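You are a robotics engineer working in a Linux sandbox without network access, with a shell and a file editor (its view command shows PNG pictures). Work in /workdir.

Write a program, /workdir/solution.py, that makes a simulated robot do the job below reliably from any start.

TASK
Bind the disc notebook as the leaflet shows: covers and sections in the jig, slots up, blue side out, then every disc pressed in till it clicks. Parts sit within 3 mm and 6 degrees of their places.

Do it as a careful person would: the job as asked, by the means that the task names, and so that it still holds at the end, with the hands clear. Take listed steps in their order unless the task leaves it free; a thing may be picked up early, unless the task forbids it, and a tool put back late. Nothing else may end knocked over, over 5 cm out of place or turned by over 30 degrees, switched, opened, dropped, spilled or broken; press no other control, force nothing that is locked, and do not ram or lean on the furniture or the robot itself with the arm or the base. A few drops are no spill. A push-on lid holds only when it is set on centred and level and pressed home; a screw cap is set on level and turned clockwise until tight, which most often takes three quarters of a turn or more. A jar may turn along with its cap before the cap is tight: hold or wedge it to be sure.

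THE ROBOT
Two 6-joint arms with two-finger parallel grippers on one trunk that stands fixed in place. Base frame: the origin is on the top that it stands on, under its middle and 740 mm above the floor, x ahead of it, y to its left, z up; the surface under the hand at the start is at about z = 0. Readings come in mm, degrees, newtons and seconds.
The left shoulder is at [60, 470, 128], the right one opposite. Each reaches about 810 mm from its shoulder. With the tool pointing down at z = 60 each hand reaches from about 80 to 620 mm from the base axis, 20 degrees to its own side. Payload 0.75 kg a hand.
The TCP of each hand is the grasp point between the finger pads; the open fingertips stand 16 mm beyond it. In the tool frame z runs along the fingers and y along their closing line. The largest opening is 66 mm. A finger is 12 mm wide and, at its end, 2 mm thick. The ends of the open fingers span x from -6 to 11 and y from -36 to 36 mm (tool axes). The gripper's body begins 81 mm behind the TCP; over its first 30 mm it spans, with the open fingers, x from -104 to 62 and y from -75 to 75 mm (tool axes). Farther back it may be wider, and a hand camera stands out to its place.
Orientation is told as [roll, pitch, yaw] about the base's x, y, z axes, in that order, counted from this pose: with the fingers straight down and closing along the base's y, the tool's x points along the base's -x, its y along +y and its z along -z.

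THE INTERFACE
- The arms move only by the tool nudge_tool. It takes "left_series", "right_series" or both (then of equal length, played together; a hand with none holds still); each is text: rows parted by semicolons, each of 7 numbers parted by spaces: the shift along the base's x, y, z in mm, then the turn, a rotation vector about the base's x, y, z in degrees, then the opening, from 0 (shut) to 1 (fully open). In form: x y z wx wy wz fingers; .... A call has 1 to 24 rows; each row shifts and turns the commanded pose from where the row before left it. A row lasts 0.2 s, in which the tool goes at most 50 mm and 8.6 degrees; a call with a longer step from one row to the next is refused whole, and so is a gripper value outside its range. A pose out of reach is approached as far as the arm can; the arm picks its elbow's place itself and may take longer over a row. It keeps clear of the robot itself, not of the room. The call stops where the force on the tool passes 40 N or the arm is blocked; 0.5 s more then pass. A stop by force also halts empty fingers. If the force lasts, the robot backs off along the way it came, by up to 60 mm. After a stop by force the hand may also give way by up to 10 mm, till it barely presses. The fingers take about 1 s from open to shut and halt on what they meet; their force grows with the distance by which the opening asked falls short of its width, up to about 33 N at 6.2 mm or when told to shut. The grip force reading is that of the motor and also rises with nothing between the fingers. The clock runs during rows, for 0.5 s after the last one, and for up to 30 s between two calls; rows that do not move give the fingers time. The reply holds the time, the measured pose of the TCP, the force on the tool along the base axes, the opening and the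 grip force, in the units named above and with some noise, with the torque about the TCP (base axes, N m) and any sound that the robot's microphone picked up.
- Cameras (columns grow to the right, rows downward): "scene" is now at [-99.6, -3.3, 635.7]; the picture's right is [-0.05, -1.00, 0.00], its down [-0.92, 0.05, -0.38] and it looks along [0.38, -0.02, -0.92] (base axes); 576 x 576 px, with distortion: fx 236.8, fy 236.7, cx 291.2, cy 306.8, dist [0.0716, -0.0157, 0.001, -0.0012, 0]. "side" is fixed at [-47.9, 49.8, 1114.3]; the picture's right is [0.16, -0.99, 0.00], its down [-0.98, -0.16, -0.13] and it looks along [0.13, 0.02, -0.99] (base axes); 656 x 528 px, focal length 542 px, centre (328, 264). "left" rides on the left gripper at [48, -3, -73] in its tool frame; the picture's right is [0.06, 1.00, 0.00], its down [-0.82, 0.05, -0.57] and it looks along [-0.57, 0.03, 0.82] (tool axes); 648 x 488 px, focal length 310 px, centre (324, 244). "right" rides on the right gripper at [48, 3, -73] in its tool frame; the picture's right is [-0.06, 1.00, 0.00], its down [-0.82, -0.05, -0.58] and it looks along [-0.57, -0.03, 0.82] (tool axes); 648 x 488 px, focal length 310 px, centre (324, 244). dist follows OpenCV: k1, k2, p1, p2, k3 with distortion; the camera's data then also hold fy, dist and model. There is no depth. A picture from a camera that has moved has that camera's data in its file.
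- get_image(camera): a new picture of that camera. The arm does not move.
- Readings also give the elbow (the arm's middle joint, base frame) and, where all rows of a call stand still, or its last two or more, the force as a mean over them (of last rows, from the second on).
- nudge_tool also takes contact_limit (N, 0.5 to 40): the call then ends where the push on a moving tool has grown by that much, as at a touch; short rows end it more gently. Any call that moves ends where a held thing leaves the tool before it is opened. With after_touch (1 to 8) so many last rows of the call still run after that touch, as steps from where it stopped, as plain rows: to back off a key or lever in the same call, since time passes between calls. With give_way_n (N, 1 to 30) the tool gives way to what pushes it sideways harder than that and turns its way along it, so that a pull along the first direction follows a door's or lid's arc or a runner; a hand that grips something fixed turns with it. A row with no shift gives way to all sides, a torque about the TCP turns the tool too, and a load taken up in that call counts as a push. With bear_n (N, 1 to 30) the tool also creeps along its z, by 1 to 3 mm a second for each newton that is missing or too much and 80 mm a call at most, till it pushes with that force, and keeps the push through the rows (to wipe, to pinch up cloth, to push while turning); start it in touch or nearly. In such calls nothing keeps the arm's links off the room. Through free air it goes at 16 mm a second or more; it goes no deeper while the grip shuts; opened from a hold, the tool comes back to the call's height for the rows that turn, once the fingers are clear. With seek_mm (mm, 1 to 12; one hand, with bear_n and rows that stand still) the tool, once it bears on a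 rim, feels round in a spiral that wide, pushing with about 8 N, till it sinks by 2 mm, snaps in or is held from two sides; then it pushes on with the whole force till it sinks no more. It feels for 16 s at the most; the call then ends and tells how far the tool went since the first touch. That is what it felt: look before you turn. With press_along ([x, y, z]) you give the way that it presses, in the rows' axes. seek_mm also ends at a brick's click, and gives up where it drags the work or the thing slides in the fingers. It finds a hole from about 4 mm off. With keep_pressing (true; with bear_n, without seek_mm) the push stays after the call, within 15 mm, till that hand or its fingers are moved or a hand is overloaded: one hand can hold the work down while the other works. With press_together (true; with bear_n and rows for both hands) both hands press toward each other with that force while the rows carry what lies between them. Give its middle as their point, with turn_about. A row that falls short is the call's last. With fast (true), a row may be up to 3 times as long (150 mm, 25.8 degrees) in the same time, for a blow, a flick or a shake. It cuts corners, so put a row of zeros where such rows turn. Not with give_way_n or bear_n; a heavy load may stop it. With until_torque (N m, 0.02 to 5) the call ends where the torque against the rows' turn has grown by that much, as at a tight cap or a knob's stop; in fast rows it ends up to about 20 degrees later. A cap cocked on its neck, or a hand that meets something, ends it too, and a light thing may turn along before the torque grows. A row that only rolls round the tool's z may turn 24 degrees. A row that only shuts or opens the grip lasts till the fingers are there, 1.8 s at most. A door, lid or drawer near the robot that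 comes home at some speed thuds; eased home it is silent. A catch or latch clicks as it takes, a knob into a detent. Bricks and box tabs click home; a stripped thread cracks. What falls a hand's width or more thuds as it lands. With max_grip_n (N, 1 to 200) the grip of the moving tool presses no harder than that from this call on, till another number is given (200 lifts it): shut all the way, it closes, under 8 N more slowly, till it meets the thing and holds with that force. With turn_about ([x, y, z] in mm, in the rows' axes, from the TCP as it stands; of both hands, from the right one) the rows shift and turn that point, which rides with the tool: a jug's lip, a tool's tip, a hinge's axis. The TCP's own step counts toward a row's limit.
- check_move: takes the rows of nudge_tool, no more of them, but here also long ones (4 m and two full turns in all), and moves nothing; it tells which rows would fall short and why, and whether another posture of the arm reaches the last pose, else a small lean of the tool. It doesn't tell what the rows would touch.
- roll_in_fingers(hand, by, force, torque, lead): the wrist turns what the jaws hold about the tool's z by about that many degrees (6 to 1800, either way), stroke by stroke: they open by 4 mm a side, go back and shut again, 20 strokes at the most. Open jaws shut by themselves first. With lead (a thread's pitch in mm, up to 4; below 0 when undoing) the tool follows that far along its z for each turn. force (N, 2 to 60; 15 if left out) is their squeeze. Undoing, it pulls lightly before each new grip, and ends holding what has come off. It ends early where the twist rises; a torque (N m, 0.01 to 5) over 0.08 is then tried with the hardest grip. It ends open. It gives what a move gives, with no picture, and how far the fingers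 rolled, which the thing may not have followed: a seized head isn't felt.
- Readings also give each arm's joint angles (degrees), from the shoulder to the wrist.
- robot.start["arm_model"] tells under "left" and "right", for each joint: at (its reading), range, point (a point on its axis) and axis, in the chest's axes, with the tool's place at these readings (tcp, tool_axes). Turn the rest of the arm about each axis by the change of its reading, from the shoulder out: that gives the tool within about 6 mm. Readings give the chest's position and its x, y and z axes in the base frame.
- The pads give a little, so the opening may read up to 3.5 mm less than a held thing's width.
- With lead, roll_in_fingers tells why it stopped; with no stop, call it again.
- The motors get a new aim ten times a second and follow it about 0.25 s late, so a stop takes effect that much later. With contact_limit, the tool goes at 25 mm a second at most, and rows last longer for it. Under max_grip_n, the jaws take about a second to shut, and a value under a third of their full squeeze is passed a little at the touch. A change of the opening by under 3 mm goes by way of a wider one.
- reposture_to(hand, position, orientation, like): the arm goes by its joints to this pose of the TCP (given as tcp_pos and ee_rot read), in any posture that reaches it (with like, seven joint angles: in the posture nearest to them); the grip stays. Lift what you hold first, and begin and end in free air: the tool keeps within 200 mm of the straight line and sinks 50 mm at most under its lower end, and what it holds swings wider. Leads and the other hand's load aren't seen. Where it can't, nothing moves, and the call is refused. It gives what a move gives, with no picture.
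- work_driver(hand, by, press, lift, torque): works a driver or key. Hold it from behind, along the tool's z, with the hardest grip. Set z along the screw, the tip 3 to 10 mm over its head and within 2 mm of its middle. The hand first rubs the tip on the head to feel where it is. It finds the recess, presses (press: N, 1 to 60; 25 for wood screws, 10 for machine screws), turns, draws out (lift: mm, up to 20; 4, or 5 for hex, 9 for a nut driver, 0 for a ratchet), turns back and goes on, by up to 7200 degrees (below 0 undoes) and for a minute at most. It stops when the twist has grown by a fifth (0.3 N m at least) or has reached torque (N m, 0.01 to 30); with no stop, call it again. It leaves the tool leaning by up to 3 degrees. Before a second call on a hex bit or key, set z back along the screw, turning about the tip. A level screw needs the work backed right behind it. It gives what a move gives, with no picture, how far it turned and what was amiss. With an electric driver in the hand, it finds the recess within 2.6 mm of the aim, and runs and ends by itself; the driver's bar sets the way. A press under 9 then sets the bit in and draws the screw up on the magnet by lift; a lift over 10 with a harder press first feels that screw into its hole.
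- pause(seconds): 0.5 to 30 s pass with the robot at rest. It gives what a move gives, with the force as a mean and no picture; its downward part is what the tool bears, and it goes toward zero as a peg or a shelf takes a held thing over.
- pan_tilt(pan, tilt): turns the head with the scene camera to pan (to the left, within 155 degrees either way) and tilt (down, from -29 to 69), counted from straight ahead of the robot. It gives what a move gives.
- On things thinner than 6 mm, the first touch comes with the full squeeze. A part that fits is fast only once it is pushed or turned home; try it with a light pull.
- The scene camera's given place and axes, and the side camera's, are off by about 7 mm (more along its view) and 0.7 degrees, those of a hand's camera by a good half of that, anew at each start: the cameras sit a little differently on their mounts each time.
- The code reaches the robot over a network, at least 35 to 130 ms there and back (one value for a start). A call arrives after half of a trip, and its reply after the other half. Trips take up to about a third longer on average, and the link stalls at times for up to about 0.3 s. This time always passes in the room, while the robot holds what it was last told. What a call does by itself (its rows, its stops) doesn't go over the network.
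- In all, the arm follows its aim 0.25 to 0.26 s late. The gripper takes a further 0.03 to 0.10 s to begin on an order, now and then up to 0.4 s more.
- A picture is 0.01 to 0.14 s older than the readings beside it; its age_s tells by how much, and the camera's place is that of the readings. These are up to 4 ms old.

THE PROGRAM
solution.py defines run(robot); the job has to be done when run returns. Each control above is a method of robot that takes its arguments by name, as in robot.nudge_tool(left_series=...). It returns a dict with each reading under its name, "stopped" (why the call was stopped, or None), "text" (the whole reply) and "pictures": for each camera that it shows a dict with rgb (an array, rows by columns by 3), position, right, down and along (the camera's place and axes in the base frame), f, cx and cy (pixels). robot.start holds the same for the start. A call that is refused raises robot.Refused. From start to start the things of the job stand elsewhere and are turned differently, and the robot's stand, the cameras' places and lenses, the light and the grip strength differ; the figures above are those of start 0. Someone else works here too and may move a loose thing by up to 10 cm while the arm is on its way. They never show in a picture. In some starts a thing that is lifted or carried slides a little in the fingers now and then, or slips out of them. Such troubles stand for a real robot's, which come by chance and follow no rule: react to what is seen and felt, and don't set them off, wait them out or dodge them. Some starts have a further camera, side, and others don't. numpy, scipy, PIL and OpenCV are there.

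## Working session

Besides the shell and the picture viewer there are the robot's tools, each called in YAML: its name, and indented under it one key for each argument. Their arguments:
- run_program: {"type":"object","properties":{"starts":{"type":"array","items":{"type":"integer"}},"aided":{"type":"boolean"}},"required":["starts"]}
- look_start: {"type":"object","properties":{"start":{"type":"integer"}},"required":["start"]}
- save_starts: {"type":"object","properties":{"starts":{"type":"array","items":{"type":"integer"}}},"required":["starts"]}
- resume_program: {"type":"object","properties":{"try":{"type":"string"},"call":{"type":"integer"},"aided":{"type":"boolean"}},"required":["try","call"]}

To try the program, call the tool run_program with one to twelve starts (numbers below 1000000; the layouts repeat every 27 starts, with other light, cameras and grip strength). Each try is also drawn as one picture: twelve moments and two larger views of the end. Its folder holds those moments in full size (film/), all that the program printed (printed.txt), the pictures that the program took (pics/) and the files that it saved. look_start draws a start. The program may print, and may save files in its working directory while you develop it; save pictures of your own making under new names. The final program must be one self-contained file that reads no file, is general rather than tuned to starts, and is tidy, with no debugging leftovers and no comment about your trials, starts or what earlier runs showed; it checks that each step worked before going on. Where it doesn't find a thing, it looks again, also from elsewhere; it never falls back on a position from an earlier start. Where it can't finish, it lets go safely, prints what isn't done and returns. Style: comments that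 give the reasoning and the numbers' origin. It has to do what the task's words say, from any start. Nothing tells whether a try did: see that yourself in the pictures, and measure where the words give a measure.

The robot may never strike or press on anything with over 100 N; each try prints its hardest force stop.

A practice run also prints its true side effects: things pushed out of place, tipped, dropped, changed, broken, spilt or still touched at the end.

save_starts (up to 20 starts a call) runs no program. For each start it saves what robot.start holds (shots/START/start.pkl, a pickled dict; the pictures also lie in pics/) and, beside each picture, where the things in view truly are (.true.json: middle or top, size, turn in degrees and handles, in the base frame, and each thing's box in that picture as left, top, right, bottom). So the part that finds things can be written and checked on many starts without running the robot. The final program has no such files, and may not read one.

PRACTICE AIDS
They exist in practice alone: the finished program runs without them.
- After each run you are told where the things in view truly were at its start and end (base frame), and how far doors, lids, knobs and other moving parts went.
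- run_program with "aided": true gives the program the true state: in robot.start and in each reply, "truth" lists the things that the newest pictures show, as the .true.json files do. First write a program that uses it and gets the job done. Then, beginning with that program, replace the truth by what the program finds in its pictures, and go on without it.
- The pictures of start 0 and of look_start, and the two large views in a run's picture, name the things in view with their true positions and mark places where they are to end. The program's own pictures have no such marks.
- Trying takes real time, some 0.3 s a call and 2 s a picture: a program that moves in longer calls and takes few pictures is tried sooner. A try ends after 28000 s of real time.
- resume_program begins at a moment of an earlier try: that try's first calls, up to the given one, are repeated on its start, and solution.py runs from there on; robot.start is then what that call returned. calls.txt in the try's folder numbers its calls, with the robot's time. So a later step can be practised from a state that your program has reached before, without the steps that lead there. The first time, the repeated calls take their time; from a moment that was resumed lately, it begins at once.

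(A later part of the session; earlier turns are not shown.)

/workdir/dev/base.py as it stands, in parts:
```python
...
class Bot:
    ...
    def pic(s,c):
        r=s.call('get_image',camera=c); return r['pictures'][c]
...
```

```bash
cd /workdir; head -125 runs/005_start0/printed.txt | cut -d' ' -f1-3,6-15,20-27 | sed 's/None \[\]//' 
```

```text
1  t 203.2, 257.8] [-0.5, 0.1, -89.5] F [-2.2, 5.1, -3.3] op -9.7, 0.0, 95.1, 0.3, 94.9, -29.0] 
2  t 32.1, 168.4] [-0.3, 0.4, -90.5] F [-3.2, 6.6, -1.9] op 21.4, 0.0, 71.9, 0.1, 87.1, -19.6] 
3  t 31.1, 168.3] [-0.2, 0.3, -90.5] F [-2.1, 7.0, -1.7] op 21.6, 0.0, 71.7, 0.1, 87.1, -19.5] 
5 ax0 1 [210.9, 29.7, 168.8] [-0.2, 0.2, -90.5] F [-2.7, 7.3, -2.8] [71.0, 21.8, 0.0, 71.3, 0.1, 87.3, -19.5] None
6 ax0 1 [212.6, 28.9, 168.2] [-0.2, 0.2, -90.4] F [-3.0, 8.1, -3.1] [70.8, 22.1, 0.0, 70.9, 0.1, 87.3, -19.6] None
7 ax0 1 [215.5, 29.3, 167.8] [-0.2, 0.2, -90.4] F [-3.0, 8.0, -2.0] [70.5, 22.2, 0.0, 70.8, 0.1, 87.3, -20.0] None
8 ax0 1 [217.2, 29.5, 168.2] [-0.2, 0.2, -90.4] F [-3.1, 7.9, -2.2] [70.3, 22.3, 0.0, 70.6, 0.1, 87.4, -20.2] None
9 ax0 1 [220.5, 29.1, 167.9] [-0.2, 0.2, -90.4] F [-3.0, 8.4, -2.3] [69.9, 22.7, 0.0, 70.0, 0.1, 87.6, -20.5] None
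10 ax0 1 [223.3, 29.0, 167.9] [-0.2, 0.2, -90.4] F [-3.0, 7.7, -2.4] [69.6, 22.9, 0.0, 69.7, 0.1, 87.7, -20.9] None
11 ax0 -1 [223.4, 28.9, 167.9] [-0.2, 0.2, -90.4] F [-1.6, 5.4, -1.4] [69.6, 22.9, 0.0, 69.7, 0.1, 87.7, -20.9] None
12 ax0 -1 [222.6, 28.5, 167.9] [-0.2, 0.1, -90.4] F [2.3, -2.7, 1.3] [69.7, 22.9, 0.0, 69.7, 0.1, 87.6, -20.7] None
13 ax0 -1 [219.7, 27.6, 167.2] [-0.2, 0.2, -90.4] F [1.6, -4.9, 2.0] [70.1, 22.9, 0.0, 69.8, 0.1, 87.6, -20.4] None
14 ax0 -1 [217.1, 27.9, 165.1] [-0.3, 0.4, -90.4] F [2.6, -5.6, 1.9] [70.4, 22.9, 0.0, 70.2, 0.1, 87.4, -20.1] None
15 ax0 -1 [215.0, 27.7, 164.3] [-0.3, 0.5, -90.4] F [2.4, -6.7, 0.9] [70.6, 22.9, 0.0, 70.4, 0.1, 87.4, -19.8] None
16 ax0 -1 [212.7, 26.7, 163.6] [-0.3, 0.5, -90.5] F [2.4, -6.1, 0.9] [71.0, 22.9, 0.0, 70.6, 0.1, 87.2, -19.5] None
17 ax0 -1 [210.1, 26.7, 162.5] [-0.4, 0.7, -90.5] F [3.3, -8.3, 1.4] [71.3, 22.8, 0.0, 70.8, 0.1, 87.2, -19.3] None
18 ax0 -1 [207.4, 26.3, 161.3] [-0.4, 0.8, -90.5] F [3.4, -8.5, 1.1] [71.6, 22.8, 0.0, 71.1, 0.1, 87.1, -18.9] None
19 ax0 -1 [204.8, 26.8, 161.2] [-0.4, 0.8, -90.4] F [3.7, -9.5, 1.7] [71.9, 22.6, 0.0, 71.5, 0.1, 86.9, -18.6] None
20 ax0 -1 [202.3, 26.7, 161.6] [-0.4, 0.8, -90.4] F [4.3, -9.2, 0.9] [72.2, 22.4, 0.0, 71.6, 0.1, 86.9, -18.3] None
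21 ax0 -1 [199.8, 26.6, 161.5] [-0.4, 0.9, -90.4] F [3.5, -9.8, 1.2] [72.5, 22.3, 0.0, 71.9, 0.1, 86.8, -18.0] None
22 ax0 -1 [198.1, 27.2, 161.3] [-0.4, 0.8, -90.4] F [3.1, -6.9, 0.6] [72.6, 22.0, 0.0, 72.3, 0.1, 86.6, -17.8] None
23 ax0 1 [198.1, 27.2, 161.5] [-0.4, 0.8, -90.4] F [2.4, -4.2, 0.2] [72.6, 22.0, 0.0, 72.3, 0.1, 86.6, -17.8] None
24 ax0 1 [198.2, 27.5, 161.6] [-0.4, 0.8, -90.5] F [0.0, -1.5, -2.2] [72.6, 22.0, 0.0, 72.3, 0.1, 86.6, -17.9] None
25 ax0 1 [200.3, 28.6, 162.0] [-0.4, 0.9, -90.4] F [-1.4, 2.3, -2.8] [72.3, 22.0, 0.0, 72.3, 0.1, 86.7, -18.1] None
26 ax0 1 [202.4, 28.8, 163.1] [-0.4, 0.8, -90.4] F [-1.6, 3.0, -2.8] [72.1, 22.0, 0.0, 72.1, 0.1, 86.9, -18.4] None
27 ax0 1 [205.3, 29.1, 165.0] [-0.3, 0.6, -90.4] F [-1.8, 4.4, -3.0] [71.7, 22.0, 0.0, 71.7, 0.1, 87.0, -18.7] None
28 ax0 1 [208.1, 29.3, 166.0] [-0.3, 0.5, -90.4] F [-2.2, 6.1, -2.4] [71.4, 22.0, 0.0, 71.5, 0.1, 87.1, -19.1] None
29 ax1 1 [208.9, 29.1, 166.1] [-0.2, 0.4, -90.5] F [0.7, -6.1, 1.5] [71.3, 22.0, 0.0, 71.5, 0.1, 87.0, -19.2] None
30 ax1 1 [209.1, 31.1, 161.6] [-0.4, 0.8, -90.5] F [2.7, -9.7, 1.3] [71.2, 22.0, 0.0, 72.4, 0.1, 86.6, -19.3] None
31 ax1 1 [209.2, 33.3, 161.6] [-0.4, 0.8, -90.5] F [3.1, -10.0, 0.7] [71.1, 21.5, 0.0, 73.1, 0.1, 86.3, -19.4] None
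32 ax1 1 [209.2, 35.8, 161.3] [-0.4, 0.8, -90.5] F [3.0, -9.8, 1.2] [71.0, 21.1, 0.0, 73.8, 0.1, 86.1, -19.5] None
33 ax1 1 [208.3, 38.7, 161.9] [-0.4, 0.8, -90.5] F [2.3, -9.1, 1.1] [71.0, 20.4, 0.0, 74.7, 0.1, 85.8, -19.5] None
34 ax1 1 [208.6, 41.6, 162.1] [-0.4, 0.8, -90.5] F [2.7, -9.2, 0.5] [70.8, 19.9, 0.0, 75.5, 0.1, 85.6, -19.7] None
35 ax1 -1 [208.5, 42.0, 162.2] [-0.4, 0.9, -90.5] F [-0.7, 1.3, -2.1] [70.8, 19.9, 0.0, 75.5, 0.1, 85.7, -19.7] None
36 ax1 -1 [209.3, 39.7, 165.9] [-0.2, 0.4, -90.4] F [-2.8, 6.3, -3.2] [70.8, 19.9, 0.0, 74.8, 0.1, 85.9, -19.7] None
37 ax1 -1 [210.0, 37.7, 167.7] [-0.1, 0.2, -90.4] F [-2.7, 8.3, -2.2] [70.8, 20.2, 0.0, 74.0, 0.1, 86.2, -19.7] None
38 ax1 -1 [210.6, 35.7, 167.7] [-0.1, 0.2, -90.4] F [-2.7, 7.8, -2.7] [70.8, 20.6, 0.0, 73.3, 0.1, 86.4, -19.7] None
39 ax1 -1 [211.2, 33.4, 167.9] [-0.1, 0.2, -90.4] F [-3.0, 7.6, -2.4] [70.8, 21.1, 0.0, 72.5, 0.1, 86.7, -19.6] None
40 ax1 -1 [212.1, 31.0, 168.2] [-0.2, 0.2, -90.4] F [-2.2, 9.0, -1.6] [70.9, 21.7, 0.0, 71.5, 0.1, 87.1, -19.6] None
41 ax1 -1 [211.6, 28.0, 167.9] [-0.1, 0.2, -90.4] F [-2.2, 8.1, -2.4] [71.0, 22.2, 0.0, 70.7, 0.1, 87.3, -19.4] None
42 ax1 -1 [212.3, 25.8, 167.9] [-0.2, 0.2, -90.4] F [-2.7, 8.3, -2.2] [71.1, 22.7, 0.0, 69.9, 0.1, 87.6, -19.4] None
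43 ax1 -1 [212.0, 23.0, 168.2] [-0.1, 0.2, -90.4] F [-2.6, 9.1, -2.1] [71.2, 23.2, 0.0, 69.1, 0.1, 87.9, -19.3] None
44 ax1 -1 [211.5, 19.9, 167.8] [-0.1, 0.2, -90.4] F [-2.4, 8.1, -2.1] [71.4, 23.9, 0.0, 68.2, 0.1, 88.2, -19.1] None
45 ax1 -1 [212.2, 17.9, 168.0] [-0.1, 0.2, -90.4] F [-3.1, 8.9, -2.4] [71.4, 24.4, 0.0, 67.3, 0.0, 88.6, -19.1] None
46 ax1 -1 [211.5, 15.6, 168.0] [-0.2, 0.3, -90.4] F [-1.8, 9.5, -2.9] [71.5, 24.9, 0.0, 66.5, 0.0, 88.9, -19.0] None
47 ax1 1 [211.7, 15.0, 167.1] [-0.1, 0.2, -90.4] F [2.3, -4.8, 2.2] [71.5, 24.9, 0.0, 66.6, 0.0, 88.7, -19.0] None
48 ax1 1 [211.3, 16.2, 163.9] [-0.2, 0.5, -90.4] F [2.8, -7.3, 2.3] [71.5, 24.9, 0.0, 67.2, 0.0, 88.4, -19.0] None
49 ax1 1 [210.5, 18.7, 160.3] [-0.4, 0.9, -90.4] F [2.7, -10.6, 1.6] [71.5, 24.7, 0.0, 68.2, 0.0, 88.1, -19.0] None
50 ax1 1 [210.2, 20.9, 161.2] [-0.4, 0.9, -90.4] F [3.9, -10.2, 1.1] [71.5, 24.2, 0.0, 68.9, 0.0, 87.9, -19.0] None
51 ax1 1 [209.0, 23.3, 161.5] [-0.4, 0.9, -90.4] F [2.4, -8.8, 1.3] [71.5, 23.6, 0.0, 69.8, 0.0, 87.6, -19.0] None
52 ax1 1 [209.1, 26.0, 161.0] [-0.4, 0.9, -90.5] F [2.0, -9.3, 1.2] [71.4, 23.1, 0.0, 70.7, 0.0, 87.2, -19.1] None
53 ax2 1 [208.9, 27.3, 161.3] [-0.5, 1.2, -90.5] F [1.2, -3.5, -1.5] [71.4, 23.1, 0.0, 70.7, 0.0, 87.6, -19.1] None
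54 ax2 1 [208.6, 28.1, 162.4] [-0.5, 1.4, -90.5] F [1.0, 0.6, -3.3] [71.4, 23.0, 0.0, 70.6, 0.0, 87.9, -19.1] None
55 ax2 1 [208.6, 27.5, 165.1] [-0.5, 1.3, -90.5] F [-1.3, 1.3, -3.7] [71.4, 23.0, 0.0, 70.1, 0.0, 88.4, -19.1] None
56 ax2 1 [208.8, 27.9, 168.6] [-0.5, 1.3, -90.5] F [-0.3, -0.4, -3.0] [71.4, 23.0, 0.0, 69.5, 0.0, 89.0, -19.1] None
57 ax2 1 [208.8, 27.7, 170.7] [-0.5, 1.3, -90.5] F [-1.6, 0.1, -2.7] [71.4, 23.0, 0.0, 69.1, 0.0, 89.4, -19.1] None
58 ax2 1 [208.8, 28.1, 172.2] [-0.5, 1.4, -90.5] F [-0.6, -1.1, -3.5] [71.4, 22.9, 0.0, 68.8, 0.0, 89.8, -19.1] None
59 ax2 -1 [209.1, 27.2, 172.6] [-0.5, 1.2, -90.5] F [0.0, -4.6, -0.8] [71.4, 22.9, 0.0, 68.8, 0.0, 89.6, -19.2] None
60 ax2 -1 [209.5, 26.0, 172.7] [-0.3, 0.7, -90.5] F [2.0, -8.1, 1.6] [71.4, 22.9, 0.0, 68.8, 0.0, 89.1, -19.2] None
61 ax2 -1 [209.6, 26.2, 170.5] [-0.3, 0.7, -90.5] F [1.8, -8.1, 1.6] [71.3, 22.9, 0.0, 69.3, 0.0, 88.7, -19.2] None
62 ax2 -1 [209.7, 26.3, 167.6] [-0.3, 0.7, -90.5] F [2.5, -8.9, 2.2] [71.3, 22.8, 0.0, 69.8, 0.0, 88.1, -19.2] None
63 ax2 -1 [209.9, 26.2, 166.4] [-0.3, 0.6, -90.5] F [1.9, -8.6, 1.6] [71.3, 22.8, 0.0, 70.1, 0.0, 87.8, -19.2] None
64 ax2 -1 [209.7, 26.9, 163.0] [-0.3, 0.7, -90.5] F [2.3, -8.4, 1.6] [71.3, 22.8, 0.0, 70.8, 0.0, 87.2, -19.2] None
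65 ax2 -1 [209.8, 26.4, 161.0] [-0.3, 0.6, -90.5] F [3.1, -8.5, 1.4] [71.3, 22.8, 0.0, 71.2, 0.0, 86.7, -19.2] None
66 ax2 -1 [209.8, 26.5, 159.0] [-0.2, 0.5, -90.5] F [1.6, -8.4, 1.8] [71.3, 22.8, 0.0, 71.6, 0.0, 86.3, -19.2] None
67 ax2 -1 [209.5, 26.7, 157.1] [-0.2, 0.5, -90.5] F [2.5, -6.0, 1.0] [71.3, 22.8, 0.0, 72.0, 0.0, 85.8, -19.2] None
68 ax2 -1 [209.5, 27.1, 154.5] [-0.2, 0.5, -90.5] F [2.4, -7.4, 2.4] [71.3, 22.8, 0.0, 72.5, 0.0, 85.3, -19.2] None
69 ax2 -1 [209.7, 26.7, 152.8] [-0.2, 0.4, -90.5] F [2.4, -6.5, 1.9] [71.3, 22.7, 0.0, 72.8, 0.0, 84.9, -19.2] None
70 ax2 -1 [209.8, 27.2, 149.9] [-0.2, 0.4, -90.5] F [1.4, -5.6, 0.7] [71.3, 22.7, 0.0, 73.4, 0.0, 84.4, -19.2] None
71 ax2 1 [209.3, 28.2, 150.0] [-0.3, 0.7, -90.5] F [-0.3, -0.4, -1.3] [71.3, 22.7, 0.0, 73.4, 0.0, 84.7, -19.2] None
72 ax2 1 [208.9, 29.2, 151.0] [-0.4, 1.1, -90.5] F [-0.3, 2.0, -3.0] [71.3, 22.7, 0.0, 73.2, 0.0, 85.3, -19.2] None
73 ax2 1 [209.1, 29.3, 153.3] [-0.4, 1.1, -90.5] F [0.5, 1.7, -3.9] [71.3, 22.7, 0.0, 72.8, 0.0, 85.7, -19.2] None
74 ax2 1 [209.2, 29.1, 155.7] [-0.4, 1.0, -90.5] F [-0.7, 2.6, -2.4] [71.3, 22.7, 0.0, 72.4, 0.0, 86.1, -19.2] None
75 ax2 1 [209.2, 28.7, 158.3] [-0.4, 1.0, -90.5] F [-1.5, 0.0, -3.1] [71.3, 22.7, 0.0, 71.9, 0.0, 86.5, -19.2] None
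76 ax2 1 [209.2, 29.2, 159.9] [-0.4, 1.1, -90.5] F [-1.3, 1.2, -3.5] [71.3, 22.6, 0.0, 71.6, 0.0, 87.0, -19.2] None
77 rot0 1 [210.7, 30.2, 166.4] [-0.1, 1.5, -90.5] F [-1.7, 7.0, -3.8] [71.3, 22.6, 0.0, 70.4, -0.4, 88.5, -19.2] None
78 rot0 1 [211.0, 30.0, 168.0] [-0.2, 2.2, -90.5] F [-3.6, 8.2, -2.5] [71.3, 23.2, 0.0, 69.3, -0.5, 89.7, -19.2] None
79 rot0 1 [211.2, 30.3, 168.6] [-0.3, 3.4, -90.5] F [-2.7, 8.8, -3.1] [71.4, 24.0, 0.0, 67.9, -0.9, 91.4, -19.1] None
80 rot0 1 [211.5, 30.6, 168.1] [-0.3, 4.0, -90.5] F [-2.3, 8.2, -1.6] [71.4, 24.5, 0.0, 67.2, -1.0, 92.3, -19.1] None
81 rot0 -1 [212.9, 27.5, 167.4] [0.1, 3.2, -90.4] F [2.1, -4.2, 1.8] [71.4, 24.5, 0.0, 67.2, -1.2, 91.3, -19.0] None
82 rot0 -1 [212.2, 27.5, 161.8] [0.0, 3.1, -90.5] F [2.4, -6.2, 0.3] [71.4, 24.5, 0.0, 68.4, -1.0, 90.0, -19.0] None
83 rot0 -1 [210.2, 26.7, 161.1] [-0.3, 2.0, -90.5] F [3.0, -9.7, 1.5] [71.4, 23.9, 0.0, 69.5, -0.4, 88.6, -19.0] None
84 rot0 -1 [209.4, 26.3, 161.4] [-0.1, 0.9, -90.5] F [1.1, -6.5, 0.2] [71.4, 23.0, 0.0, 70.8, -0.2, 87.2, -19.1] None
85 rot0 -1 [209.4, 25.7, 161.3] [-0.1, -0.1, -90.5] F [2.1, -9.2, 1.6] [71.4, 22.4, 0.0, 71.7, 0.1, 85.9, -19.2] None
86 rot0 -1 [210.3, 26.6, 161.0] [0.0, -1.2, -90.5] F [3.0, -9.9, 0.7] [71.1, 21.5, 0.0, 73.1, 0.4, 84.3, -19.5] None
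87 rot0 -1 [209.6, 26.6, 160.4] [-0.2, -1.7, -90.6] F [3.4, -10.5, 1.2] [71.0, 21.2, 0.0, 73.8, 0.8, 83.6, -19.7] None
88 rot0 -1 [209.7, 26.8, 161.5] [0.1, -2.8, -90.6] F [1.1, -7.2, 1.8] [71.0, 20.3, 0.0, 75.0, 0.9, 82.1, -19.8] None
89 rot0 1 [208.8, 29.4, 162.1] [-0.2, -2.1, -90.6] F [-1.6, 3.2, -3.0] [71.0, 20.3, 0.0, 74.9, 0.9, 83.0, -19.8] None
90 rot0 1 [209.0, 29.4, 167.9] [-0.3, -1.9, -90.6] F [-3.1, 7.7, -1.9] [70.9, 20.4, 0.0, 73.6, 0.9, 84.4, -19.8] None
91 rot0 1 [210.2, 30.2, 168.2] [-0.3, -0.7, -90.6] F [-2.8, 6.8, -2.0] [71.0, 21.1, 0.0, 72.4, 0.5, 86.0, -19.8] None
92 rot0 1 [210.4, 30.6, 167.5] [-0.3, 0.1, -90.7] F [-2.8, 9.2, -3.4] [71.0, 21.6, 0.0, 71.8, 0.3, 86.9, -19.8] None
93 rot1 1 [210.0, 29.9, 168.1] [-0.7, 0.4, -90.7] F [-2.2, 8.3, -1.9] [71.0, 22.0, 0.0, 71.1, 0.5, 87.6, -19.8] None
94 rot1 1 [208.8, 28.7, 167.9] [-1.8, 0.5, -90.6] F [-3.9, 6.9, -2.0] [70.7, 22.5, 0.0, 70.4, 1.5, 88.3, -20.0] None
95 rot1 1 [208.7, 29.1, 168.0] [-2.7, 0.3, -90.6] F [-2.8, 6.2, -3.1] [70.3, 22.5, 0.0, 70.3, 2.4, 88.4, -20.4] None
96 rot1 1 [208.6, 29.0, 168.3] [-3.9, 0.5, -90.5] F [-2.1, 4.9, -1.1] [69.9, 22.9, 0.0, 69.7, 3.5, 89.3, -20.7] None
97 rot1 -1 [211.6, 27.4, 167.4] [-3.0, 0.0, -90.5] F [-0.3, 0.2, -0.5] [69.9, 22.9, 0.0, 69.8, 2.8, 88.4, -20.7] None
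98 rot1 -1 [212.4, 27.0, 166.4] [-2.1, 0.1, -90.5] F [2.0, -5.9, 2.6] [70.2, 22.9, 0.0, 70.0, 1.9, 88.0, -20.4] None
99 rot1 -1 [212.3, 27.3, 165.7] [-1.3, 0.4, -90.4] F [2.8, -5.6, 1.7] [70.6, 22.9, 0.0, 70.1, 1.0, 87.8, -20.0] None
100 rot1 -1 [212.2, 27.9, 162.0] [-0.4, 0.8, -90.4] F [3.2, -6.3, 0.2] [71.0, 22.9, 0.0, 70.9, 0.0, 87.2, -19.4] None
101 rot1 -1 [212.5, 27.3, 161.1] [0.8, 0.8, -90.3] F [4.1, -9.5, 1.4] [71.4, 22.7, 0.0, 71.3, -1.0, 86.6, -18.9] None
102 rot1 -1 [212.5, 27.3, 161.6] [1.5, 1.0, -90.2] F [3.3, -8.9, 2.4] [71.8, 22.6, 0.0, 71.3, -1.8, 86.5, -18.4] None
103 rot1 -1 [211.3, 28.2, 161.3] [2.8, 1.2, -90.5] F [1.0, -2.5, -1.3] [72.4, 22.2, 0.0, 72.1, -3.0, 86.0, -17.9] None
104 rot1 -1 [212.2, 27.9, 161.4] [3.4, 1.1, -90.4] F [2.8, -7.0, 0.1] [72.5, 22.2, 0.0, 72.1, -3.6, 85.8, -17.7] None
105 rot1 1 [210.5, 27.7, 161.4] [2.8, 1.0, -90.4] F [2.9, -6.5, 0.8] [72.5, 22.2, 0.0, 72.1, -3.0, 85.8, -17.7] None
106 rot1 1 [208.4, 27.4, 161.4] [2.2, 0.9, -90.4] F [1.0, -3.5, -1.2] [72.5, 22.2, 0.0, 72.1, -2.4, 85.9, -17.9] None
107 rot1 1 [208.8, 29.3, 162.5] [0.9, 0.9, -90.5] F [-2.1, 2.9, -3.9] [71.8, 22.2, 0.0, 71.9, -1.2, 86.6, -18.6] None
108 rot1 1 [208.6, 29.5, 163.8] [-0.2, 0.7, -90.5] F [-1.5, 5.2, -2.4] [71.4, 22.1, 0.0, 71.7, -0.1, 87.0, -19.2] None
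109 rot2 1 [208.9, 28.9, 167.2] [-0.2, 0.6, -90.0] F [-3.1, 7.5, -2.4] [71.4, 22.2, 0.0, 71.0, -0.1, 87.5, -18.6] None
110 rot2 1 [209.0, 28.7, 167.3] [-0.1, 0.6, -88.9] F [-0.7, 2.0, -0.2] [71.4, 22.2, 0.0, 71.0, -0.1, 87.5, -17.6] None
111 rot2 1 [209.1, 28.6, 167.3] [-0.1, 0.6, -87.8] F [-0.4, 1.3, -1.1] [71.4, 22.2, 0.0, 71.0, -0.1, 87.5, -16.5] None
112 rot2 1 [209.4, 28.0, 167.3] [-0.1, 0.4, -87.1] F [0.1, 0.0, 0.6] [71.3, 22.2, 0.0, 71.0, -0.1, 87.3, -15.8] None
113 rot2 -1 [209.2, 28.4, 167.8] [-0.1, 0.5, -87.4] F [-3.1, 5.4, -1.4] [71.3, 22.2, 0.0, 70.9, -0.1, 87.5, -16.1] None
114 rot2 -1 [209.5, 28.0, 167.7] [-0.1, 0.3, -88.4] F [-0.3, 0.2, -0.2] [71.3, 22.2, 0.0, 70.9, -0.1, 87.3, -17.1] None
115 rot2 -1 [209.7, 27.6, 167.6] [0.0, 0.2, -89.3] F [0.3, 0.4, 0.5] [71.3, 22.2, 0.0, 70.9, -0.1, 87.2, -18.0] None
116 rot2 -1 [209.5, 28.1, 167.6] [-0.1, 0.4, -90.1] F [-1.4, 2.2, -0.4] [71.3, 22.2, 0.0, 70.9, -0.1, 87.3, -18.8] None
117 rot2 -1 [209.8, 26.9, 167.2] [0.0, 0.1, -91.3] F [1.1, -5.1, 1.8] [71.3, 22.2, 0.0, 70.9, -0.1, 87.0, -20.1] None
118 rot2 -1 [209.8, 27.1, 167.1] [0.0, 0.1, -92.2] F [0.5, -3.3, 1.1] [71.3, 22.2, 0.0, 71.0, -0.1, 87.0, -21.0] None
119 rot2 -1 [209.7, 27.9, 167.0] [-0.1, 0.3, -93.0] F [-1.0, 2.8, 0.1] [71.3, 22.2, 0.0, 71.0, -0.1, 87.2, -21.8] None
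120 rot2 -1 [209.9, 27.6, 167.0] [0.0, 0.2, -94.3] F [-0.6, 0.3, -0.3] [71.3, 22.2, 0.0, 71.0, -0.1, 87.1, -23.1] None
121 rot2 1 [209.6, 28.6, 167.2] [-0.2, 0.5, -93.6] F [-1.5, 4.2, -0.5] [71.3, 22.2, 0.0, 70.9, -0.1, 87.4, -22.3] None
122 rot2 1 [209.7, 27.9, 167.0] [-0.1, 0.3, -92.9] F [0.5, -1.1, 0.8] [71.3, 22.2, 0.0, 70.9, -0.1, 87.2, -21.6] None
123 rot2 1 [209.5, 29.0, 167.2] [-0.2, 0.6, -91.6] F [-1.2, 4.1, -1.6] [71.3, 22.2, 0.0, 70.9, -0.1, 87.5, -20.3] None
124 rot2 1 [209.6, 28.9, 167.2] [-0.2, 0.6, -91.0] F [-0.4, 1.4, -1.3] [71.3, 22.2, 0.0, 70.9, -0.1, 87.5, -19.8] None
125  t 29.7, 135.4] [0.3, -0.5, -89.9] F [1.2, -2.6, 2.7] op 22.2, 0.0, 77.0, -0.1, 80.2, -19.3] 
127  t 57.4, 171.4] [-0.2, 0.9, -89.4] F [1.3, -6.0, -0.2] op 17.2, 0.0, 77.7, -0.1, 86.1, -20.0] 
```

```bash
cd /workdir; cat > dev/kin.py <<'E'
import numpy as np
from scipy.spatial.transform import Rotation as Rot
R0=np.diag([-1.,1,-1])
def rpy2R(e): return Rot.from_euler('xyz',e,degrees=True).as_matrix()@R0
def rv(w): return Rot.from_rotvec(w,degrees=True).as_matrix()
def lg(R): return Rot.from_matrix(R).as_rotvec(degrees=True)
J=[0,1,3,4,5,6]
class Kin:
    def __init__(s,start,h):
        m=start['arm_model'][h]; c=np.array(start['chest position'])
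        s.at=np.array(m['at'])[J]; s.pt=np.array(m['point'])[J]+c; s.ax=np.array(m['axis'])[J]; s.ax/=np.linalg.norm(s.ax,axis=1)[:,None]
        s.tcp=np.array(m['tcp'])+c; s.R=Rot.from_matrix(np.array(m['tool_axes']).T).as_matrix()
    def fk(s,q,jac=False):
        R=np.eye(3); t=np.zeros(3); P=[];A=[]
        for a,p,d in zip(s.ax,s.pt,q-s.at):
            P.append(R@p+t); A.append(R@a)
            Rj=rv(a*d); t=t+R@(p-Rj@p); R=R@Rj
        p=R@s.tcp+t
        if jac: return p,R@s.R,np.vstack([np.cross(A,p-np.array(P)).T*np.pi/180,np.array(A).T]),np.array(P),np.array(A)
        return p,R@s.R
    def ik(s,p,R,q):
        q=np.array(q,float)
        for i in range(12):
            p0,R0_,Jm,_,_=s.fk(q,True); e=np.r_[p-p0,lg(R@R0_.T)]
            d=np.linalg.solve(Jm,e); q+=d*min(1,20/np.abs(d).max()) if np.abs(d).max()>0 else 0
            if np.abs(d).max()<1e-4: break
        return q
E
cat > dev/fr.py <<'E'
import sys; sys.path.insert(0,'dev')
from kin import *
import pickle, matplotlib
E
python3 - <<'E'
import sys; sys.path.insert(0,'/workdir/dev')
from kin import *
import pickle
np.set_printoptions(precision=2,suppress=True,linewidth=170)
st,log=pickle.load(open('/workdir/runs/005_start0/log.pkl','rb'))
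for h in ['left','right']:
    K=Kin(st,h); p=np.array(st[h+'_tcp_pos']); R=rpy2R(st[h+'_ee_rot']); D=[];qp=None;E=[]
    for n,k,r in log:
        if h+'_series' not in k: continue
        for row in k[h+'_series'].split(';'):
            v=np.array(row.split(),float); p=p+v[:3]; R=rv(v[3:6])@R
        qr=np.array(r[h+'_joint angles'])[J]
        pm,Rm=np.array(r[h+'_tcp_pos']),rpy2R(r[h+'_ee_rot'])
        f=K.fk(qr); E.append(np.r_[f[0]-pm,lg(f[1]@Rm.T)])
        qm=K.ik(pm,Rm,qr); qc=K.ik(p,R,qm)
        Jm=K.fk(qm,True)[2]; tau=(Jm[:3].T*180/np.pi/1000)@r[h+'_contact_force']+Jm[3:].T@r[h+'_ft_torque']
        if qp is not None: D.append(np.r_[qc-qm,qm-qp,tau])
        qp=qm
    D=np.array(D); print(h,'fk err',np.mean(E,0),np.std(E,0))
    for j in range(6):
        up=D[D[:,6+j]>.15]; dn=D[D[:,6+j]<-.15]
        A=np.c_[D[:,j],np.ones(len(D))]; c=np.linalg.lstsq(A,D[:,12+j],rcond=None)[0]
        print(j,'up %.2f %.2f  dn %.2f %.2f'%(up[:,j].mean(),up[:,j].std(),dn[:,j].mean(),dn[:,j].std()),'tau up %.2f dn %.2f'%(up[:,12+j].mean(),dn[:,12+j].mean()),'k',c,'res',np.std(A@c-D[:,12+j]).round(2))
E
```

```text
left fk err [ 0.16 -0.04  0.1   0.01 -0.    0.  ] [0.29 0.2  0.3  0.05 0.05 0.05]
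0 up 0.46 0.14  dn 0.03 0.12 tau up -0.11 dn 0.16 k [-0.56  0.17] res 0.25
1 up 0.26 0.21  dn -0.91 0.45 tau up 0.56 dn 0.02 k [0.29 0.39] res 0.63
2 up -0.31 0.24  dn -1.08 0.28 tau up -1.96 dn 2.04 k [-3.59 -2.46] res 1.22
3 up -0.17 0.19  dn -0.49 0.18 tau up -0.02 dn 0.02 k [-0.11 -0.01] res 0.13
4 up 0.35 0.23  dn 0.23 0.19 tau up 0.85 dn -1.12 k [ 0.76 -0.34] res 1.33
5 up 0.43 0.18  dn -0.04 0.16 tau up -0.06 dn 0.06 k [-0.19  0.04] res 0.04
right fk err [ 0.04  0.02  0.01 -0.01  0.01 -0.  ] [0.26 0.22 0.28 0.06 0.03 0.04]
0 up 0.34 0.44  dn -0.16 0.35 tau up -0.19 dn 0.06 k [-0.22 -0.03] res 0.23
1 up 0.22 0.12  dn -0.90 0.25 tau up 0.14 dn 0.47 k [-0.31  0.16] res 0.65
2 up -0.27 0.30  dn -0.99 0.17 tau up -1.48 dn 1.74 k [-3.75 -2.29] res 0.88
3 up -0.28 0.58  dn -0.23 0.73 tau up -0.00 dn 0.03 k [0.   0.01] res 0.14
4 up 0.19 0.25  dn -0.11 0.19 tau up 0.37 dn -0.42 k [ 0.88 -0.13] res 1.14
5 up 0.35 0.51  dn -0.00 0.51 tau up -0.08 dn 0.07 k [-0.03  0.  ] res 0.07
```

```bash
cd /workdir; python3 - <<'E'
import sys; sys.path.insert(0,'/workdir/dev')
from kin import *
import pickle
np.set_printoptions(precision=2,suppress=True,linewidth=190,floatmode='fixed')
st,log=pickle.load(open('/workdir/runs/005_start0/log.pkl','rb'))
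for h in ['left','right']:
    K=Kin(st,h); p=np.array(st[h+'_tcp_pos']); R=rpy2R(st[h+'_ee_rot']); qp=None;i=0
    for n,k,r in log:
        if h+'_series' not in k: continue
        i+=1
        for row in k[h+'_series'].split(';'):
            v=np.array(row.split(),float); p=p+v[:3]; R=rv(v[3:6])@R
        qr=np.array(r[h+'_joint angles'])[J]
        pm,Rm=np.array(r[h+'_tcp_pos']),rpy2R(r[h+'_ee_rot'])
        qm=K.ik(pm,Rm,qr); qc=K.ik(p,R,qm)
        if qp is not None and (h=='right' and i<14 or h=='left' and 123<i<146): print(i,qc-qm,np.round(qm-qp,1),p-pm)
        qp=qm
E
```

```text
124 [-0.15 -0.03 -0.59 -0.32  0.31  0.30] [-0.60  0.00  6.00 -0.10 -7.30  0.50] [ 2.65 -0.61  3.29]
125 [-0.22 -1.02 -0.56 -0.19  0.36 -0.41] [-1.30 -5.10  0.80 -0.00  5.70 -0.80] [ 2.18  0.76 10.81]
126 [ 0.10  0.14 -1.14 -0.30  0.37 -0.22] [ -0.00   7.60 -17.60   0.20   8.40  -0.50] [ 0.95 -2.12  4.78]
127 [ 0.53 -1.08 -0.27 -0.35  0.19  0.68] [  2.20  -4.10  20.70  -0.10 -15.50   1.70] [-2.66 -1.36  9.93]
128 [ 0.04 -0.30 -0.82 -0.37  0.05 -0.10] [ -0.90  -0.50 -17.60   0.00  17.50  -0.30] [ 1.40 -1.24  6.68]
129 [-0.03  0.14 -0.38 -0.41  0.21 -0.28] [ -0.80   0.10  14.20   0.00 -15.30  -0.90] [ 1.83 -0.31  0.84]
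130 [-0.00 -0.81 -1.31 -0.25  0.54 -0.03] [-0.20 -5.70 -1.80 -0.20 10.10 -0.70] [ 1.32 -1.04 12.90]
131 [ 0.45 -0.05 -0.82 -0.20 -0.04  0.24] [ 0.40  5.20 -2.30  0.10 -5.10  0.90] [-1.66 -3.96  4.75]
132 [ 0.32 -1.13 -0.17 -0.16  0.53  0.31] [ 2.50 -5.80  4.20  0.00  2.10  2.10] [-2.56  2.00  9.39]
133 [ 0.17  0.32 -1.25 -0.06  0.51  0.35] [ 0.00  6.50 -5.80 -0.00 -0.90  0.00] [-0.16 -3.29  4.02]
134 [ 0.06 -0.99 -0.48 -0.48  0.23  0.43] [ -0.10  -0.50   9.40  -0.40 -12.90   5.30] [ 1.47 -0.78 10.68]
135 [-0.04 -1.06 -0.28  0.20  0.42  0.45] [-5.10 -4.20  0.30  8.60 12.60  1.90] [-0.76  0.85  9.34]
136 [ 0.34 -0.92 -0.87 -0.29  0.20  0.45] [ 1.40 -0.90 -0.90 -6.20  1.10  4.20] [-0.74 -2.28 11.13]
137 [-0.01  0.38 -1.33 -0.41  0.52 -0.22] [ -0.30   4.90 -13.60  -1.70   4.50  -6.60] [ 2.51 -2.17  3.93]
138 [ 0.43 -0.83 -0.27 -0.62  0.32  0.88] [  5.70 -11.10  20.10  -9.30 -18.60   5.80] [-1.36  0.40  8.03]
139 [-0.08  0.30 -1.10 -0.26  0.56  0.28] [-2.50 13.00 -8.50 -0.90 15.80  2.40] [ 2.31 -2.23  3.25]
140 [ 0.45 -1.05 -0.08 -0.36  0.18  0.08] [  2.60 -11.50   2.80   3.20  -4.30 -17.80] [-2.45  1.03  8.25]
141 [-0.05  0.12  0.02  0.02  0.03  0.39] [-5.80  2.60  4.20  5.40 -6.50 13.50] [ 0.25  0.24 -1.00]
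142 [ 0.49  0.07 -0.70 -0.29  0.21 -0.04] [  0.90   8.90 -15.90   8.00  20.80 -24.10] [-1.92 -2.44  2.70]
143 [ 0.06 -0.18 -0.35 -0.64  0.07 -0.38] [ -1.60   8.80 -20.30  -2.30  12.90  -0.40] [1.57 0.23 2.92]
144 [ 0.51 -1.20  0.08 -0.65 -0.11  0.60] [  3.00 -15.30  23.70  -3.20 -26.10   6.30] [-2.21  1.04  9.06]
145 [ 0.01  0.22 -1.03 -0.21  0.22  0.46] [-2.90  9.50 -2.30  2.30  1.00  6.20] [ 1.89 -2.90  3.37]
2 [ 0.75  0.33 -0.46 -1.09  0.03  0.94] [  2.00   6.10   7.50  -0.30 -14.70   1.20] [-0.57  2.59  0.07]
3 [ 0.51 -0.62 -0.23 -0.62 -0.11  0.78] [ 1.60 -6.00  8.70 -0.90 -1.30  2.00] [-0.47  1.80  4.95]
4 [ 0.14 -0.90 -0.76 -0.52 -0.10  0.37] [ -7.80  -1.80 -11.70   0.50  13.30  -7.90] [1.82 1.31 9.58]
5 [ 0.58  0.22 -0.90 -0.83  0.03  1.02] [ 5.80  5.50 -7.40  0.10  0.20  5.70] [0.36 3.69 3.29]
6 [-0.05 -0.70 -0.40 -0.66  0.13  0.17] [-3.30 -0.40  9.90 -0.20 -8.20 -2.80] [ 2.73 -0.26  6.68]
7 [ 0.52  0.25 -1.15 -0.69  0.24  0.57] [-0.00  0.60 -7.50  0.20  6.30 -0.30] [0.73 4.08 4.29]
8 [ 0.14  0.32 -0.15 -0.39 -0.17  0.69] [-2.40  0.60  8.00  1.90 -2.60  6.80] [ 1.07  1.00 -1.40]
9 [ 0.68 -0.68 -1.00 -0.70 -0.30  0.26] [ 3.50 -3.20  0.10  3.40 -6.40 -6.70] [-0.06  5.12  9.93]
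10 [ 0.27 -0.85  0.03 -0.65 -0.28  0.13] [ -5.80 -10.90   2.90   4.10   2.80 -14.70] [ 0.11 -0.95  4.80]
11 [ 0.58  0.45 -1.14 -0.76  0.28  0.73] [  7.80  13.60  -4.40 -18.00   2.00  27.70] [0.73 4.95 3.17]
12 [ 0.70 -0.96 -0.71 -0.82 -0.14  0.42] [  3.30  -4.80  -3.30  -0.50   2.60 -12.70] [-0.99  2.58 10.69]
13 [ 0.15 -0.48 -0.28 -0.55 -0.01  0.43] [ -6.90  -4.50  18.60  18.50 -18.60  -1.60] [1.17 0.66 4.25]
```

```bash
cd /workdir; cat > dev/trk.py <<'E'
import numpy as np, cv2
from scipy.spatial import ConvexHull
from kin import *
G0=dict(su=114.7,sv=32,sz=8.8,pu=125,pv=43.5,pz=8,eo=102,ev=24.1,H=62,ei=95,hu=90,hc=50,wi=17.7,hv=12.7)
def jig_model(g):
    E=[];S=[]
    def box(pts): S.append(np.unique(np.round(ConvexHull(np.array(pts,float)).equations,5),axis=0))
    pu,pv,pz,eo,ev,H,ei,hu,hc,wi,hv=[g[k] for k in 'pu pv pz eo ev H ei hu hc wi hv'.split()]
    box([(a*pu,b*pv,z) for a in(1,-1) for b in(1,-1) for z in(0,pz)])
    for a in (1,-1):
        box([(a*u,b*ev,z) for b in(1,-1) for u,z in[(hu,pz),(eo,pz),(eo,H),(ei,H),(hu,hc)]])
        box([(b*hu,a*v,z) for b in(1,-1) for v,z in[(hv,pz),(ev,pz),(ev,H),(wi,H),(hv,hc)]])
        for u,v,z in[(pu,pv,pz),(eo,ev,H),(ei,ev,H),(eo,ev,pz),(hu,ev,hc)]: E.append([(a*u,-v,z),(a*u,v,z)])
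        for u,v,z in[(pu,pv,pz),(hu,ev,H),(hu,wi,H),(eo,ev,pz),(hu,hv,hc)]: E.append([(-u,a*v,z),(u,a*v,z)])
        for b in (1,-1):
            for p,q in[((eo,ev,pz),(eo,ev,H)),((eo,ev,H),(ei,ev,H)),((ei,ev,H),(hu,ev,hc)),((hu,ev,H),(hu,wi,H)),((hu,wi,H),(hu,hv,hc)),((hu,hv,hc),(hu,hv,hc-20)),((hu,ev,H),(hu,ev,hc))]:
                E.append([np.multiply(p,(a,b,1)),np.multiply(q,(a,b,1))])
    return np.array(E,float),S,np.array([(a*g['su'],b*g['sv'],g['sz']) for a in(1,-1) for b in(1,-1)])
def sample_idx(E,step=4):
    I=[];T=[]
    for i,(a,b) in enumerate(E):
        L=np.linalg.norm(b-a); n=max(2,int(L/(step if L<100 else 1.5*step)))
        I+=[i]*n; T+=list((np.arange(n)+1)/(n+1))
    return np.array(I),np.array(T)[:,None]
def hidden(P,c,S,eps=.25):
    out=np.zeros(len(P),bool); D=c-P
    for e in S:
        a=P@e[:,:3].T+e[:,3]+eps; b=D@e[:,:3].T
        with np.errstate(divide='ignore',invalid='ignore'): t=-a/b
        lo=np.where(b<0,t,-np.inf).max(1); hi=np.where(b>0,t,np.inf).min(1)
        out|=(np.maximum(lo,0)<np.minimum(hi,1))&~((b==0)&(a>0)).any(1)
    return out
def proj(P,R,t,pic):
    z=(P-t)@R
    return z[...,:2]/z[...,2:]*pic['f']+[pic['cx']-.5,pic['cy']-.5]
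def camR(p): return np.array([p['right'],p['down'],p['along']]).T
def finger_mask(rgb):
    g=cv2.GaussianBlur(rgb.astype(np.float32),(0,0),1.5)
    m=((g.max(2)<85)&(g.max(2)-g.min(2)<22)).astype(np.uint8)
    m[:160]=0
    m=cv2.morphologyEx(m,cv2.MORPH_OPEN,np.ones((5,5),np.uint8))
    n,l=cv2.connectedComponents(m); k=np.unique(np.r_[l[-1],l[:,0],l[:,-1]]); 
    return cv2.dilate(np.isin(l,k[k>0]).astype(np.uint8),np.ones((9,9),np.uint8))>0
def screws(rgb):
    g=cv2.GaussianBlur(rgb.astype(np.float32),(0,0),.7)
    c=(g[...,2]-g[...,0])/(g[...,2]+g[...,0]+10)
    bg=cv2.medianBlur(np.uint8(np.clip(c*200+128,0,255)),41).astype(np.float32); d=c-(bg-128)/200
    n,l,st,ce=cv2.connectedComponentsWithStats(np.uint8(d>.16))
    out=[]
    for i in range(1,n):
        x,y,w,h,a=st[i]
        if a<8 or a>500 or max(w,h)>2.6*min(w,h) or a<.55*w*h or min(x,y)<1 or g[l==i].mean()<70: continue
        out.append((*ce[i],a))
    return np.array(out).reshape(-1,3)
def profile(img,p,n,r):
    s=np.arange(-r-1,r+1.01,.5); t=n[:,::-1]*[1,-1]; acc=0
    for k in(-1.5,0,1.5):
        q=(p[:,None]+n[:,None]*s[None,:,None]+k*t[:,None]).astype(np.float32)
        acc=acc+cv2.remap(img,q[...,0],q[...,1],cv2.INTER_LINEAR,borderMode=cv2.BORDER_REPLICATE)
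    g=np.linalg.norm(acc[:,2:]-acc[:,:-2],axis=2)/3
    return s[1:-1],g
def peaks(s,g,r):
    pk=(g[:,1:-1]>=g[:,2:])&(g[:,1:-1]>g[:,:-2])
    k=np.argmax(pk*g[:,1:-1]*np.exp(-.5*(s[1:-1]/(.7*r))**2),1)+1; i=np.arange(len(g))
    a,b,c=g[i,k-1],g[i,k],g[i,k+1]
    return s[k]+.25*(a-c)/np.minimum(a-2*b+c,-1e-6), b*pk[i,k-1]
def track(pic,R,t,g,rs=(6,4,3,2,2),sc=None):
    E,S,SC=jig_model(g); I,T=sample_idx(E); P=E[I,0]*(1-T)+E[I,1]*T; D=E[I,1]-E[I,0]; D/=np.linalg.norm(D,axis=1)[:,None]
    img=cv2.GaussianBlur(np.sqrt(pic['rgb'].astype(np.float32)),(0,0),.6); fm=finger_mask(pic['rgb']); h,w=fm.shape
    for r in rs:
        p=proj(P,R,t,pic); ok=(p>3).all(1)&(p<[w-4,h-4]).all(1)&~hidden(P,t,S)
        ok[ok]=~fm[p[ok,1].astype(int),p[ok,0].astype(int)]
        p=p[ok]; d=proj(P[ok]+D[ok],R,t,pic)-p; n=d[:,::-1]*[1,-1]; n/=np.linalg.norm(n,axis=1)[:,None]
        off,st=peaks(*profile(img,p,n,r),r); q=p+n*off[:,None]; w0=np.clip(st/.6,0,1)**2
        idx=np.where(ok)[0]; Q=P[ok]
        ps=proj(SC,R,t,pic); dd=np.linalg.norm(ps[:,None]-sc[None,:,:2],axis=2); m=dd.min(1)<3*r; si=np.where(m)[0]; sq=sc[dd.argmin(1)[m],:2]
        for it in range(4):
            def f(x):
                R2=rv(x[3:])@R; t2=rv(x[3:])@t+x[:3]
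                return np.r_[((proj(Q,R2,t2,pic)-q)*n).sum(1),3*(proj(SC[si],R2,t2,pic)-sq).ravel()]
            e=f(np.zeros(6)); Jm=np.array([(f(x*1e-3)-e)/1e-3 for x in np.eye(6)]).T
            W=np.r_[w0/(1+(e[:len(Q)]/(r/4))**2)**2,np.ones(2*len(si))]
            A=Jm.T@(Jm*W[:,None]); x=-np.linalg.solve(A+1e-3*np.eye(6),Jm.T@(W*e)); R=rv(x[3:])@R; t=rv(x[3:])@t+x[:3]
    return R,t,dict(idx=idx,q=q,n=n,W=W[:len(Q)],e=e[:len(Q)],si=si,sq=sq,sd=.4*np.sqrt(np.diag(np.linalg.inv(A+1e-3*np.eye(6)))))
def draw(pic,R,t,g,s=2):
    E,S,SC=jig_model(g); I,T=sample_idx(E,2); P=E[I,0]*(1-T)+E[I,1]*T; P=np.r_[P[~hidden(P,t,S)],SC]
    im=cv2.resize(pic['rgb'],None,fx=s,fy=s,interpolation=cv2.INTER_CUBIC)
    for p in proj(P,R,t,pic): cv2.circle(im,tuple(np.round((p+.5)*s-.5).astype(int)),1,(0,255,0),-1)
    return im
E
cat > dev/cal1.py <<'E'
import sys,pickle,itertools; sys.path.insert(0,'/workdir/dev')
from trk import *
from scipy.optimize import least_squares
np.set_printoptions(precision=2,suppress=True,linewidth=190,floatmode='fixed')
st,log=pickle.load(open('/workdir/runs/005_start0/log.pkl','rb'))
ja=np.degrees(.04); RJ=rv([0,0,90+ja]); tJ=np.array([211,-47,0.])   # u=+y, v=-x
out=[]
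for i,(n,k,r) in enumerate(log):
    if n!='get_image': last=r; continue
    h=k['camera']; pic=r['pictures'][h]
    if last[h+'_tcp_pos'][1]>150: continue
    R=RJ.T@camR(pic); t=RJ.T@(pic['position']-tJ)-[0,0,12]
    R=rv([-1.5,0,0] if h=='left' else [0,0,0])@R
    sc=screws(pic['rgb']); SC=jig_model(G0)[2]; ps=proj(SC,R,t,pic)
    if not len(sc): continue
    dd=np.linalg.norm(ps[:,None]-sc[None,:,:2],axis=2); m=dd.min(1)<30; q=sc[dd.argmin(1)[m],:2]
    if m.sum()<2: print(i,h,'few'); continue
    x=least_squares(lambda x:np.r_[(proj(SC[m],rv(x[3:])@R,t+x[:3],pic)-q).ravel(),x[:3]/5,x[3:]/1.5],np.zeros(6)).x
    R2,t2,o=track(pic,rv(x[3:])@R,t+x[:3],G0,sc=sc)
    print(i,h,m.sum(),len(o['e']),'%.2f'%np.mean(abs(o['e'])<.7),RJ@t2+tJ-pic['position'],lg(RJ@R2@camR(pic).T),o['sd'])
    out.append((i,h,last,pic,R2,t2,o))
pickle.dump(out,open('/workdir/dev/cal1.pkl','wb'))
cv2.imwrite('/workdir/pics/z.png',np.hstack([draw(o[3],o[4],o[5],G0)[:,350:1000] for o in (out[1],out[26])])[...,::-1])
E
python3 dev/cal1.py
```

```text
3 left 3 446 0.61 [ 2.32 -0.30 -9.95] [ 0.56 -1.42  0.70] [0.04 0.05 0.11 0.06 0.04 0.02]
125 left 3 443 0.56 [  2.26  -0.11 -10.52] [ 0.61 -1.42  0.53] [0.03 0.05 0.09 0.05 0.03 0.02]
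127 left 3 447 0.58 [  0.58   0.35 -10.38] [ 0.53 -1.67  0.81] [0.06 0.05 0.13 0.06 0.04 0.02]
129 left 3 447 0.64 [ 1.14 -0.04 -9.43] [ 0.68 -1.77  1.24] [0.04 0.06 0.14 0.06 0.04 0.02]
131 left 2 443 0.65 [  1.01  -0.92 -10.89] [ 0.68 -1.65  0.63] [0.04 0.05 0.06 0.05 0.03 0.02]
133 left 4 447 0.59 [-0.53 -0.58 -9.60] [ 0.61 -1.99  1.38] [0.05 0.06 0.15 0.07 0.04 0.02]
135 left 3 445 0.60 [  1.23   0.05 -10.24] [ 0.60 -1.60  0.77] [0.04 0.04 0.10 0.05 0.03 0.02]
137 left 4 447 0.60 [ -1.70   0.21 -11.03] [ 0.44 -2.02  1.13] [0.08 0.06 0.15 0.07 0.05 0.02]
139 left 3 447 0.59 [  1.32   0.03 -10.12] [ 0.58 -1.63  0.90] [0.04 0.05 0.12 0.06 0.04 0.02]
141 left 3 450 0.68 [ -1.09  -0.96 -10.82] [ 0.47 -2.09  1.01] [0.07 0.06 0.13 0.07 0.04 0.02]
143 left 3 447 0.52 [-0.51 -1.04 -9.79] [ 0.57 -2.14  1.09] [0.04 0.06 0.13 0.07 0.04 0.02]
145 left 2 423 0.44 [ -0.28  -0.72 -10.01] [ 0.45 -2.35  1.07] [0.04 0.06 0.10 0.06 0.03 0.02]
147 left 3 446 0.48 [ -2.16   0.63 -11.93] [ 0.36 -2.21  1.02] [0.08 0.06 0.14 0.07 0.04 0.02]
149 left 3 447 0.57 [ -1.43   0.33 -12.10] [ 0.44 -2.06  0.98] [0.08 0.06 0.14 0.07 0.04 0.02]
151 left 3 449 0.66 [  0.17   0.06 -10.21] [ 0.68 -1.86  1.20] [0.05 0.06 0.13 0.07 0.04 0.02]
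153 left 3 437 0.60 [  0.72  -1.24 -10.00] [ 0.56 -1.98  0.78] [0.07 0.06 0.12 0.06 0.04 0.02]
155 left 2 351 0.58 [  2.01   0.28 -11.16] [ 0.68 -1.43  0.62] [0.07 0.05 0.09 0.06 0.04 0.02]
157 left 3 449 0.61 [-1.43 -0.73 -9.84] [ 0.51 -2.13  0.93] [0.08 0.07 0.17 0.08 0.05 0.02]
159 left 2 419 0.59 [  0.04  -0.25 -11.02] [ 0.71 -1.86  0.79] [0.07 0.06 0.10 0.07 0.04 0.02]
161 left 3 429 0.65 [  0.27   0.47 -10.79] [ 0.42 -1.33  0.86] [0.05 0.05 0.12 0.06 0.04 0.02]
163 left 3 494 0.63 [-0.58  0.56 -9.16] [ 0.69 -1.57  1.43] [0.05 0.06 0.15 0.07 0.05 0.02]
165 left 3 448 0.69 [  1.39  -0.72 -10.39] [ 0.57 -1.50  0.95] [0.05 0.06 0.12 0.06 0.04 0.02]
167 left 3 456 0.62 [  0.92   0.79 -10.33] [ 0.62 -1.68  0.94] [0.03 0.05 0.10 0.06 0.03 0.02]
169 left 3 450 0.68 [  0.56   0.73 -10.54] [ 0.70 -1.65  0.98] [0.04 0.05 0.10 0.06 0.03 0.02]
171 left 3 492 0.65 [ 0.46  0.43 -9.83] [ 0.76 -1.73  1.14] [0.04 0.06 0.10 0.06 0.04 0.02]
192 right few
194 right 3 456 0.57 [ -2.18   2.46 -14.16] [ 2.92 -1.61  0.14] [0.04 0.05 0.10 0.05 0.03 0.02]
196 right 3 449 0.65 [  1.38   3.58 -13.84] [ 2.91 -1.34  0.28] [0.07 0.05 0.15 0.06 0.04 0.02]
198 right few
200 right few
202 right few
204 right 2 440 0.62 [ -0.33   4.93 -13.92] [ 2.33 -1.39  0.19] [0.05 0.05 0.08 0.06 0.03 0.02]
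206 right few
208 right few
210 right 2 394 0.50 [ -3.06   3.98 -14.01] [ 3.00 -2.06  0.22] [0.04 0.05 0.11 0.06 0.03 0.02]
212 right few
214 right few
216 right 3 449 0.70 [ -1.52   4.21 -13.00] [ 2.27 -1.60  0.24] [0.05 0.06 0.13 0.06 0.04 0.02]
218 right 3 494 0.67 [ -1.82   3.83 -13.54] [ 2.62 -1.60  0.11] [0.07 0.06 0.14 0.07 0.04 0.02]
220 right 3 447 0.65 [ -2.79   2.89 -14.01] [ 2.99 -2.07 -0.10] [0.06 0.06 0.13 0.06 0.04 0.02]
222 right 3 424 0.53 [ -3.59   2.43 -13.22] [ 2.67 -2.03 -0.43] [0.03 0.05 0.10 0.05 0.03 0.02]
224 right 3 296 0.68 [ -7.74   9.85 -10.85] [ 1.78 -0.25  0.06] [0.04 0.09 0.14 0.09 0.07 0.05]
226 right 2 249 0.64 [ -6.35  10.37 -10.90] [ 1.74 -0.13  0.02] [0.04 0.07 0.12 0.10 0.06 0.04]
228 right 2 280 0.68 [-5.92  9.62 -9.90] [ 1.96 -0.24  0.19] [0.04 0.06 0.13 0.07 0.08 0.04]
230 right 2 300 0.74 [ -5.76  10.14 -10.01] [ 1.88 -0.11  0.19] [0.04 0.07 0.13 0.08 0.07 0.04]
232 right few
234 right 2 286 0.74 [ -6.79   9.58 -10.23] [ 1.65 -0.36 -0.14] [0.04 0.05 0.09 0.07 0.07 0.04]
236 right 2 313 0.72 [-4.96 10.39 -8.58] [ 1.89 -0.07  0.08] [0.04 0.06 0.10 0.08 0.09 0.04]
238 right 2 362 0.69 [-10.27  11.04 -11.67] [ 1.88 -1.37  0.25] [0.05 0.06 0.11 0.07 0.09 0.05]
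```

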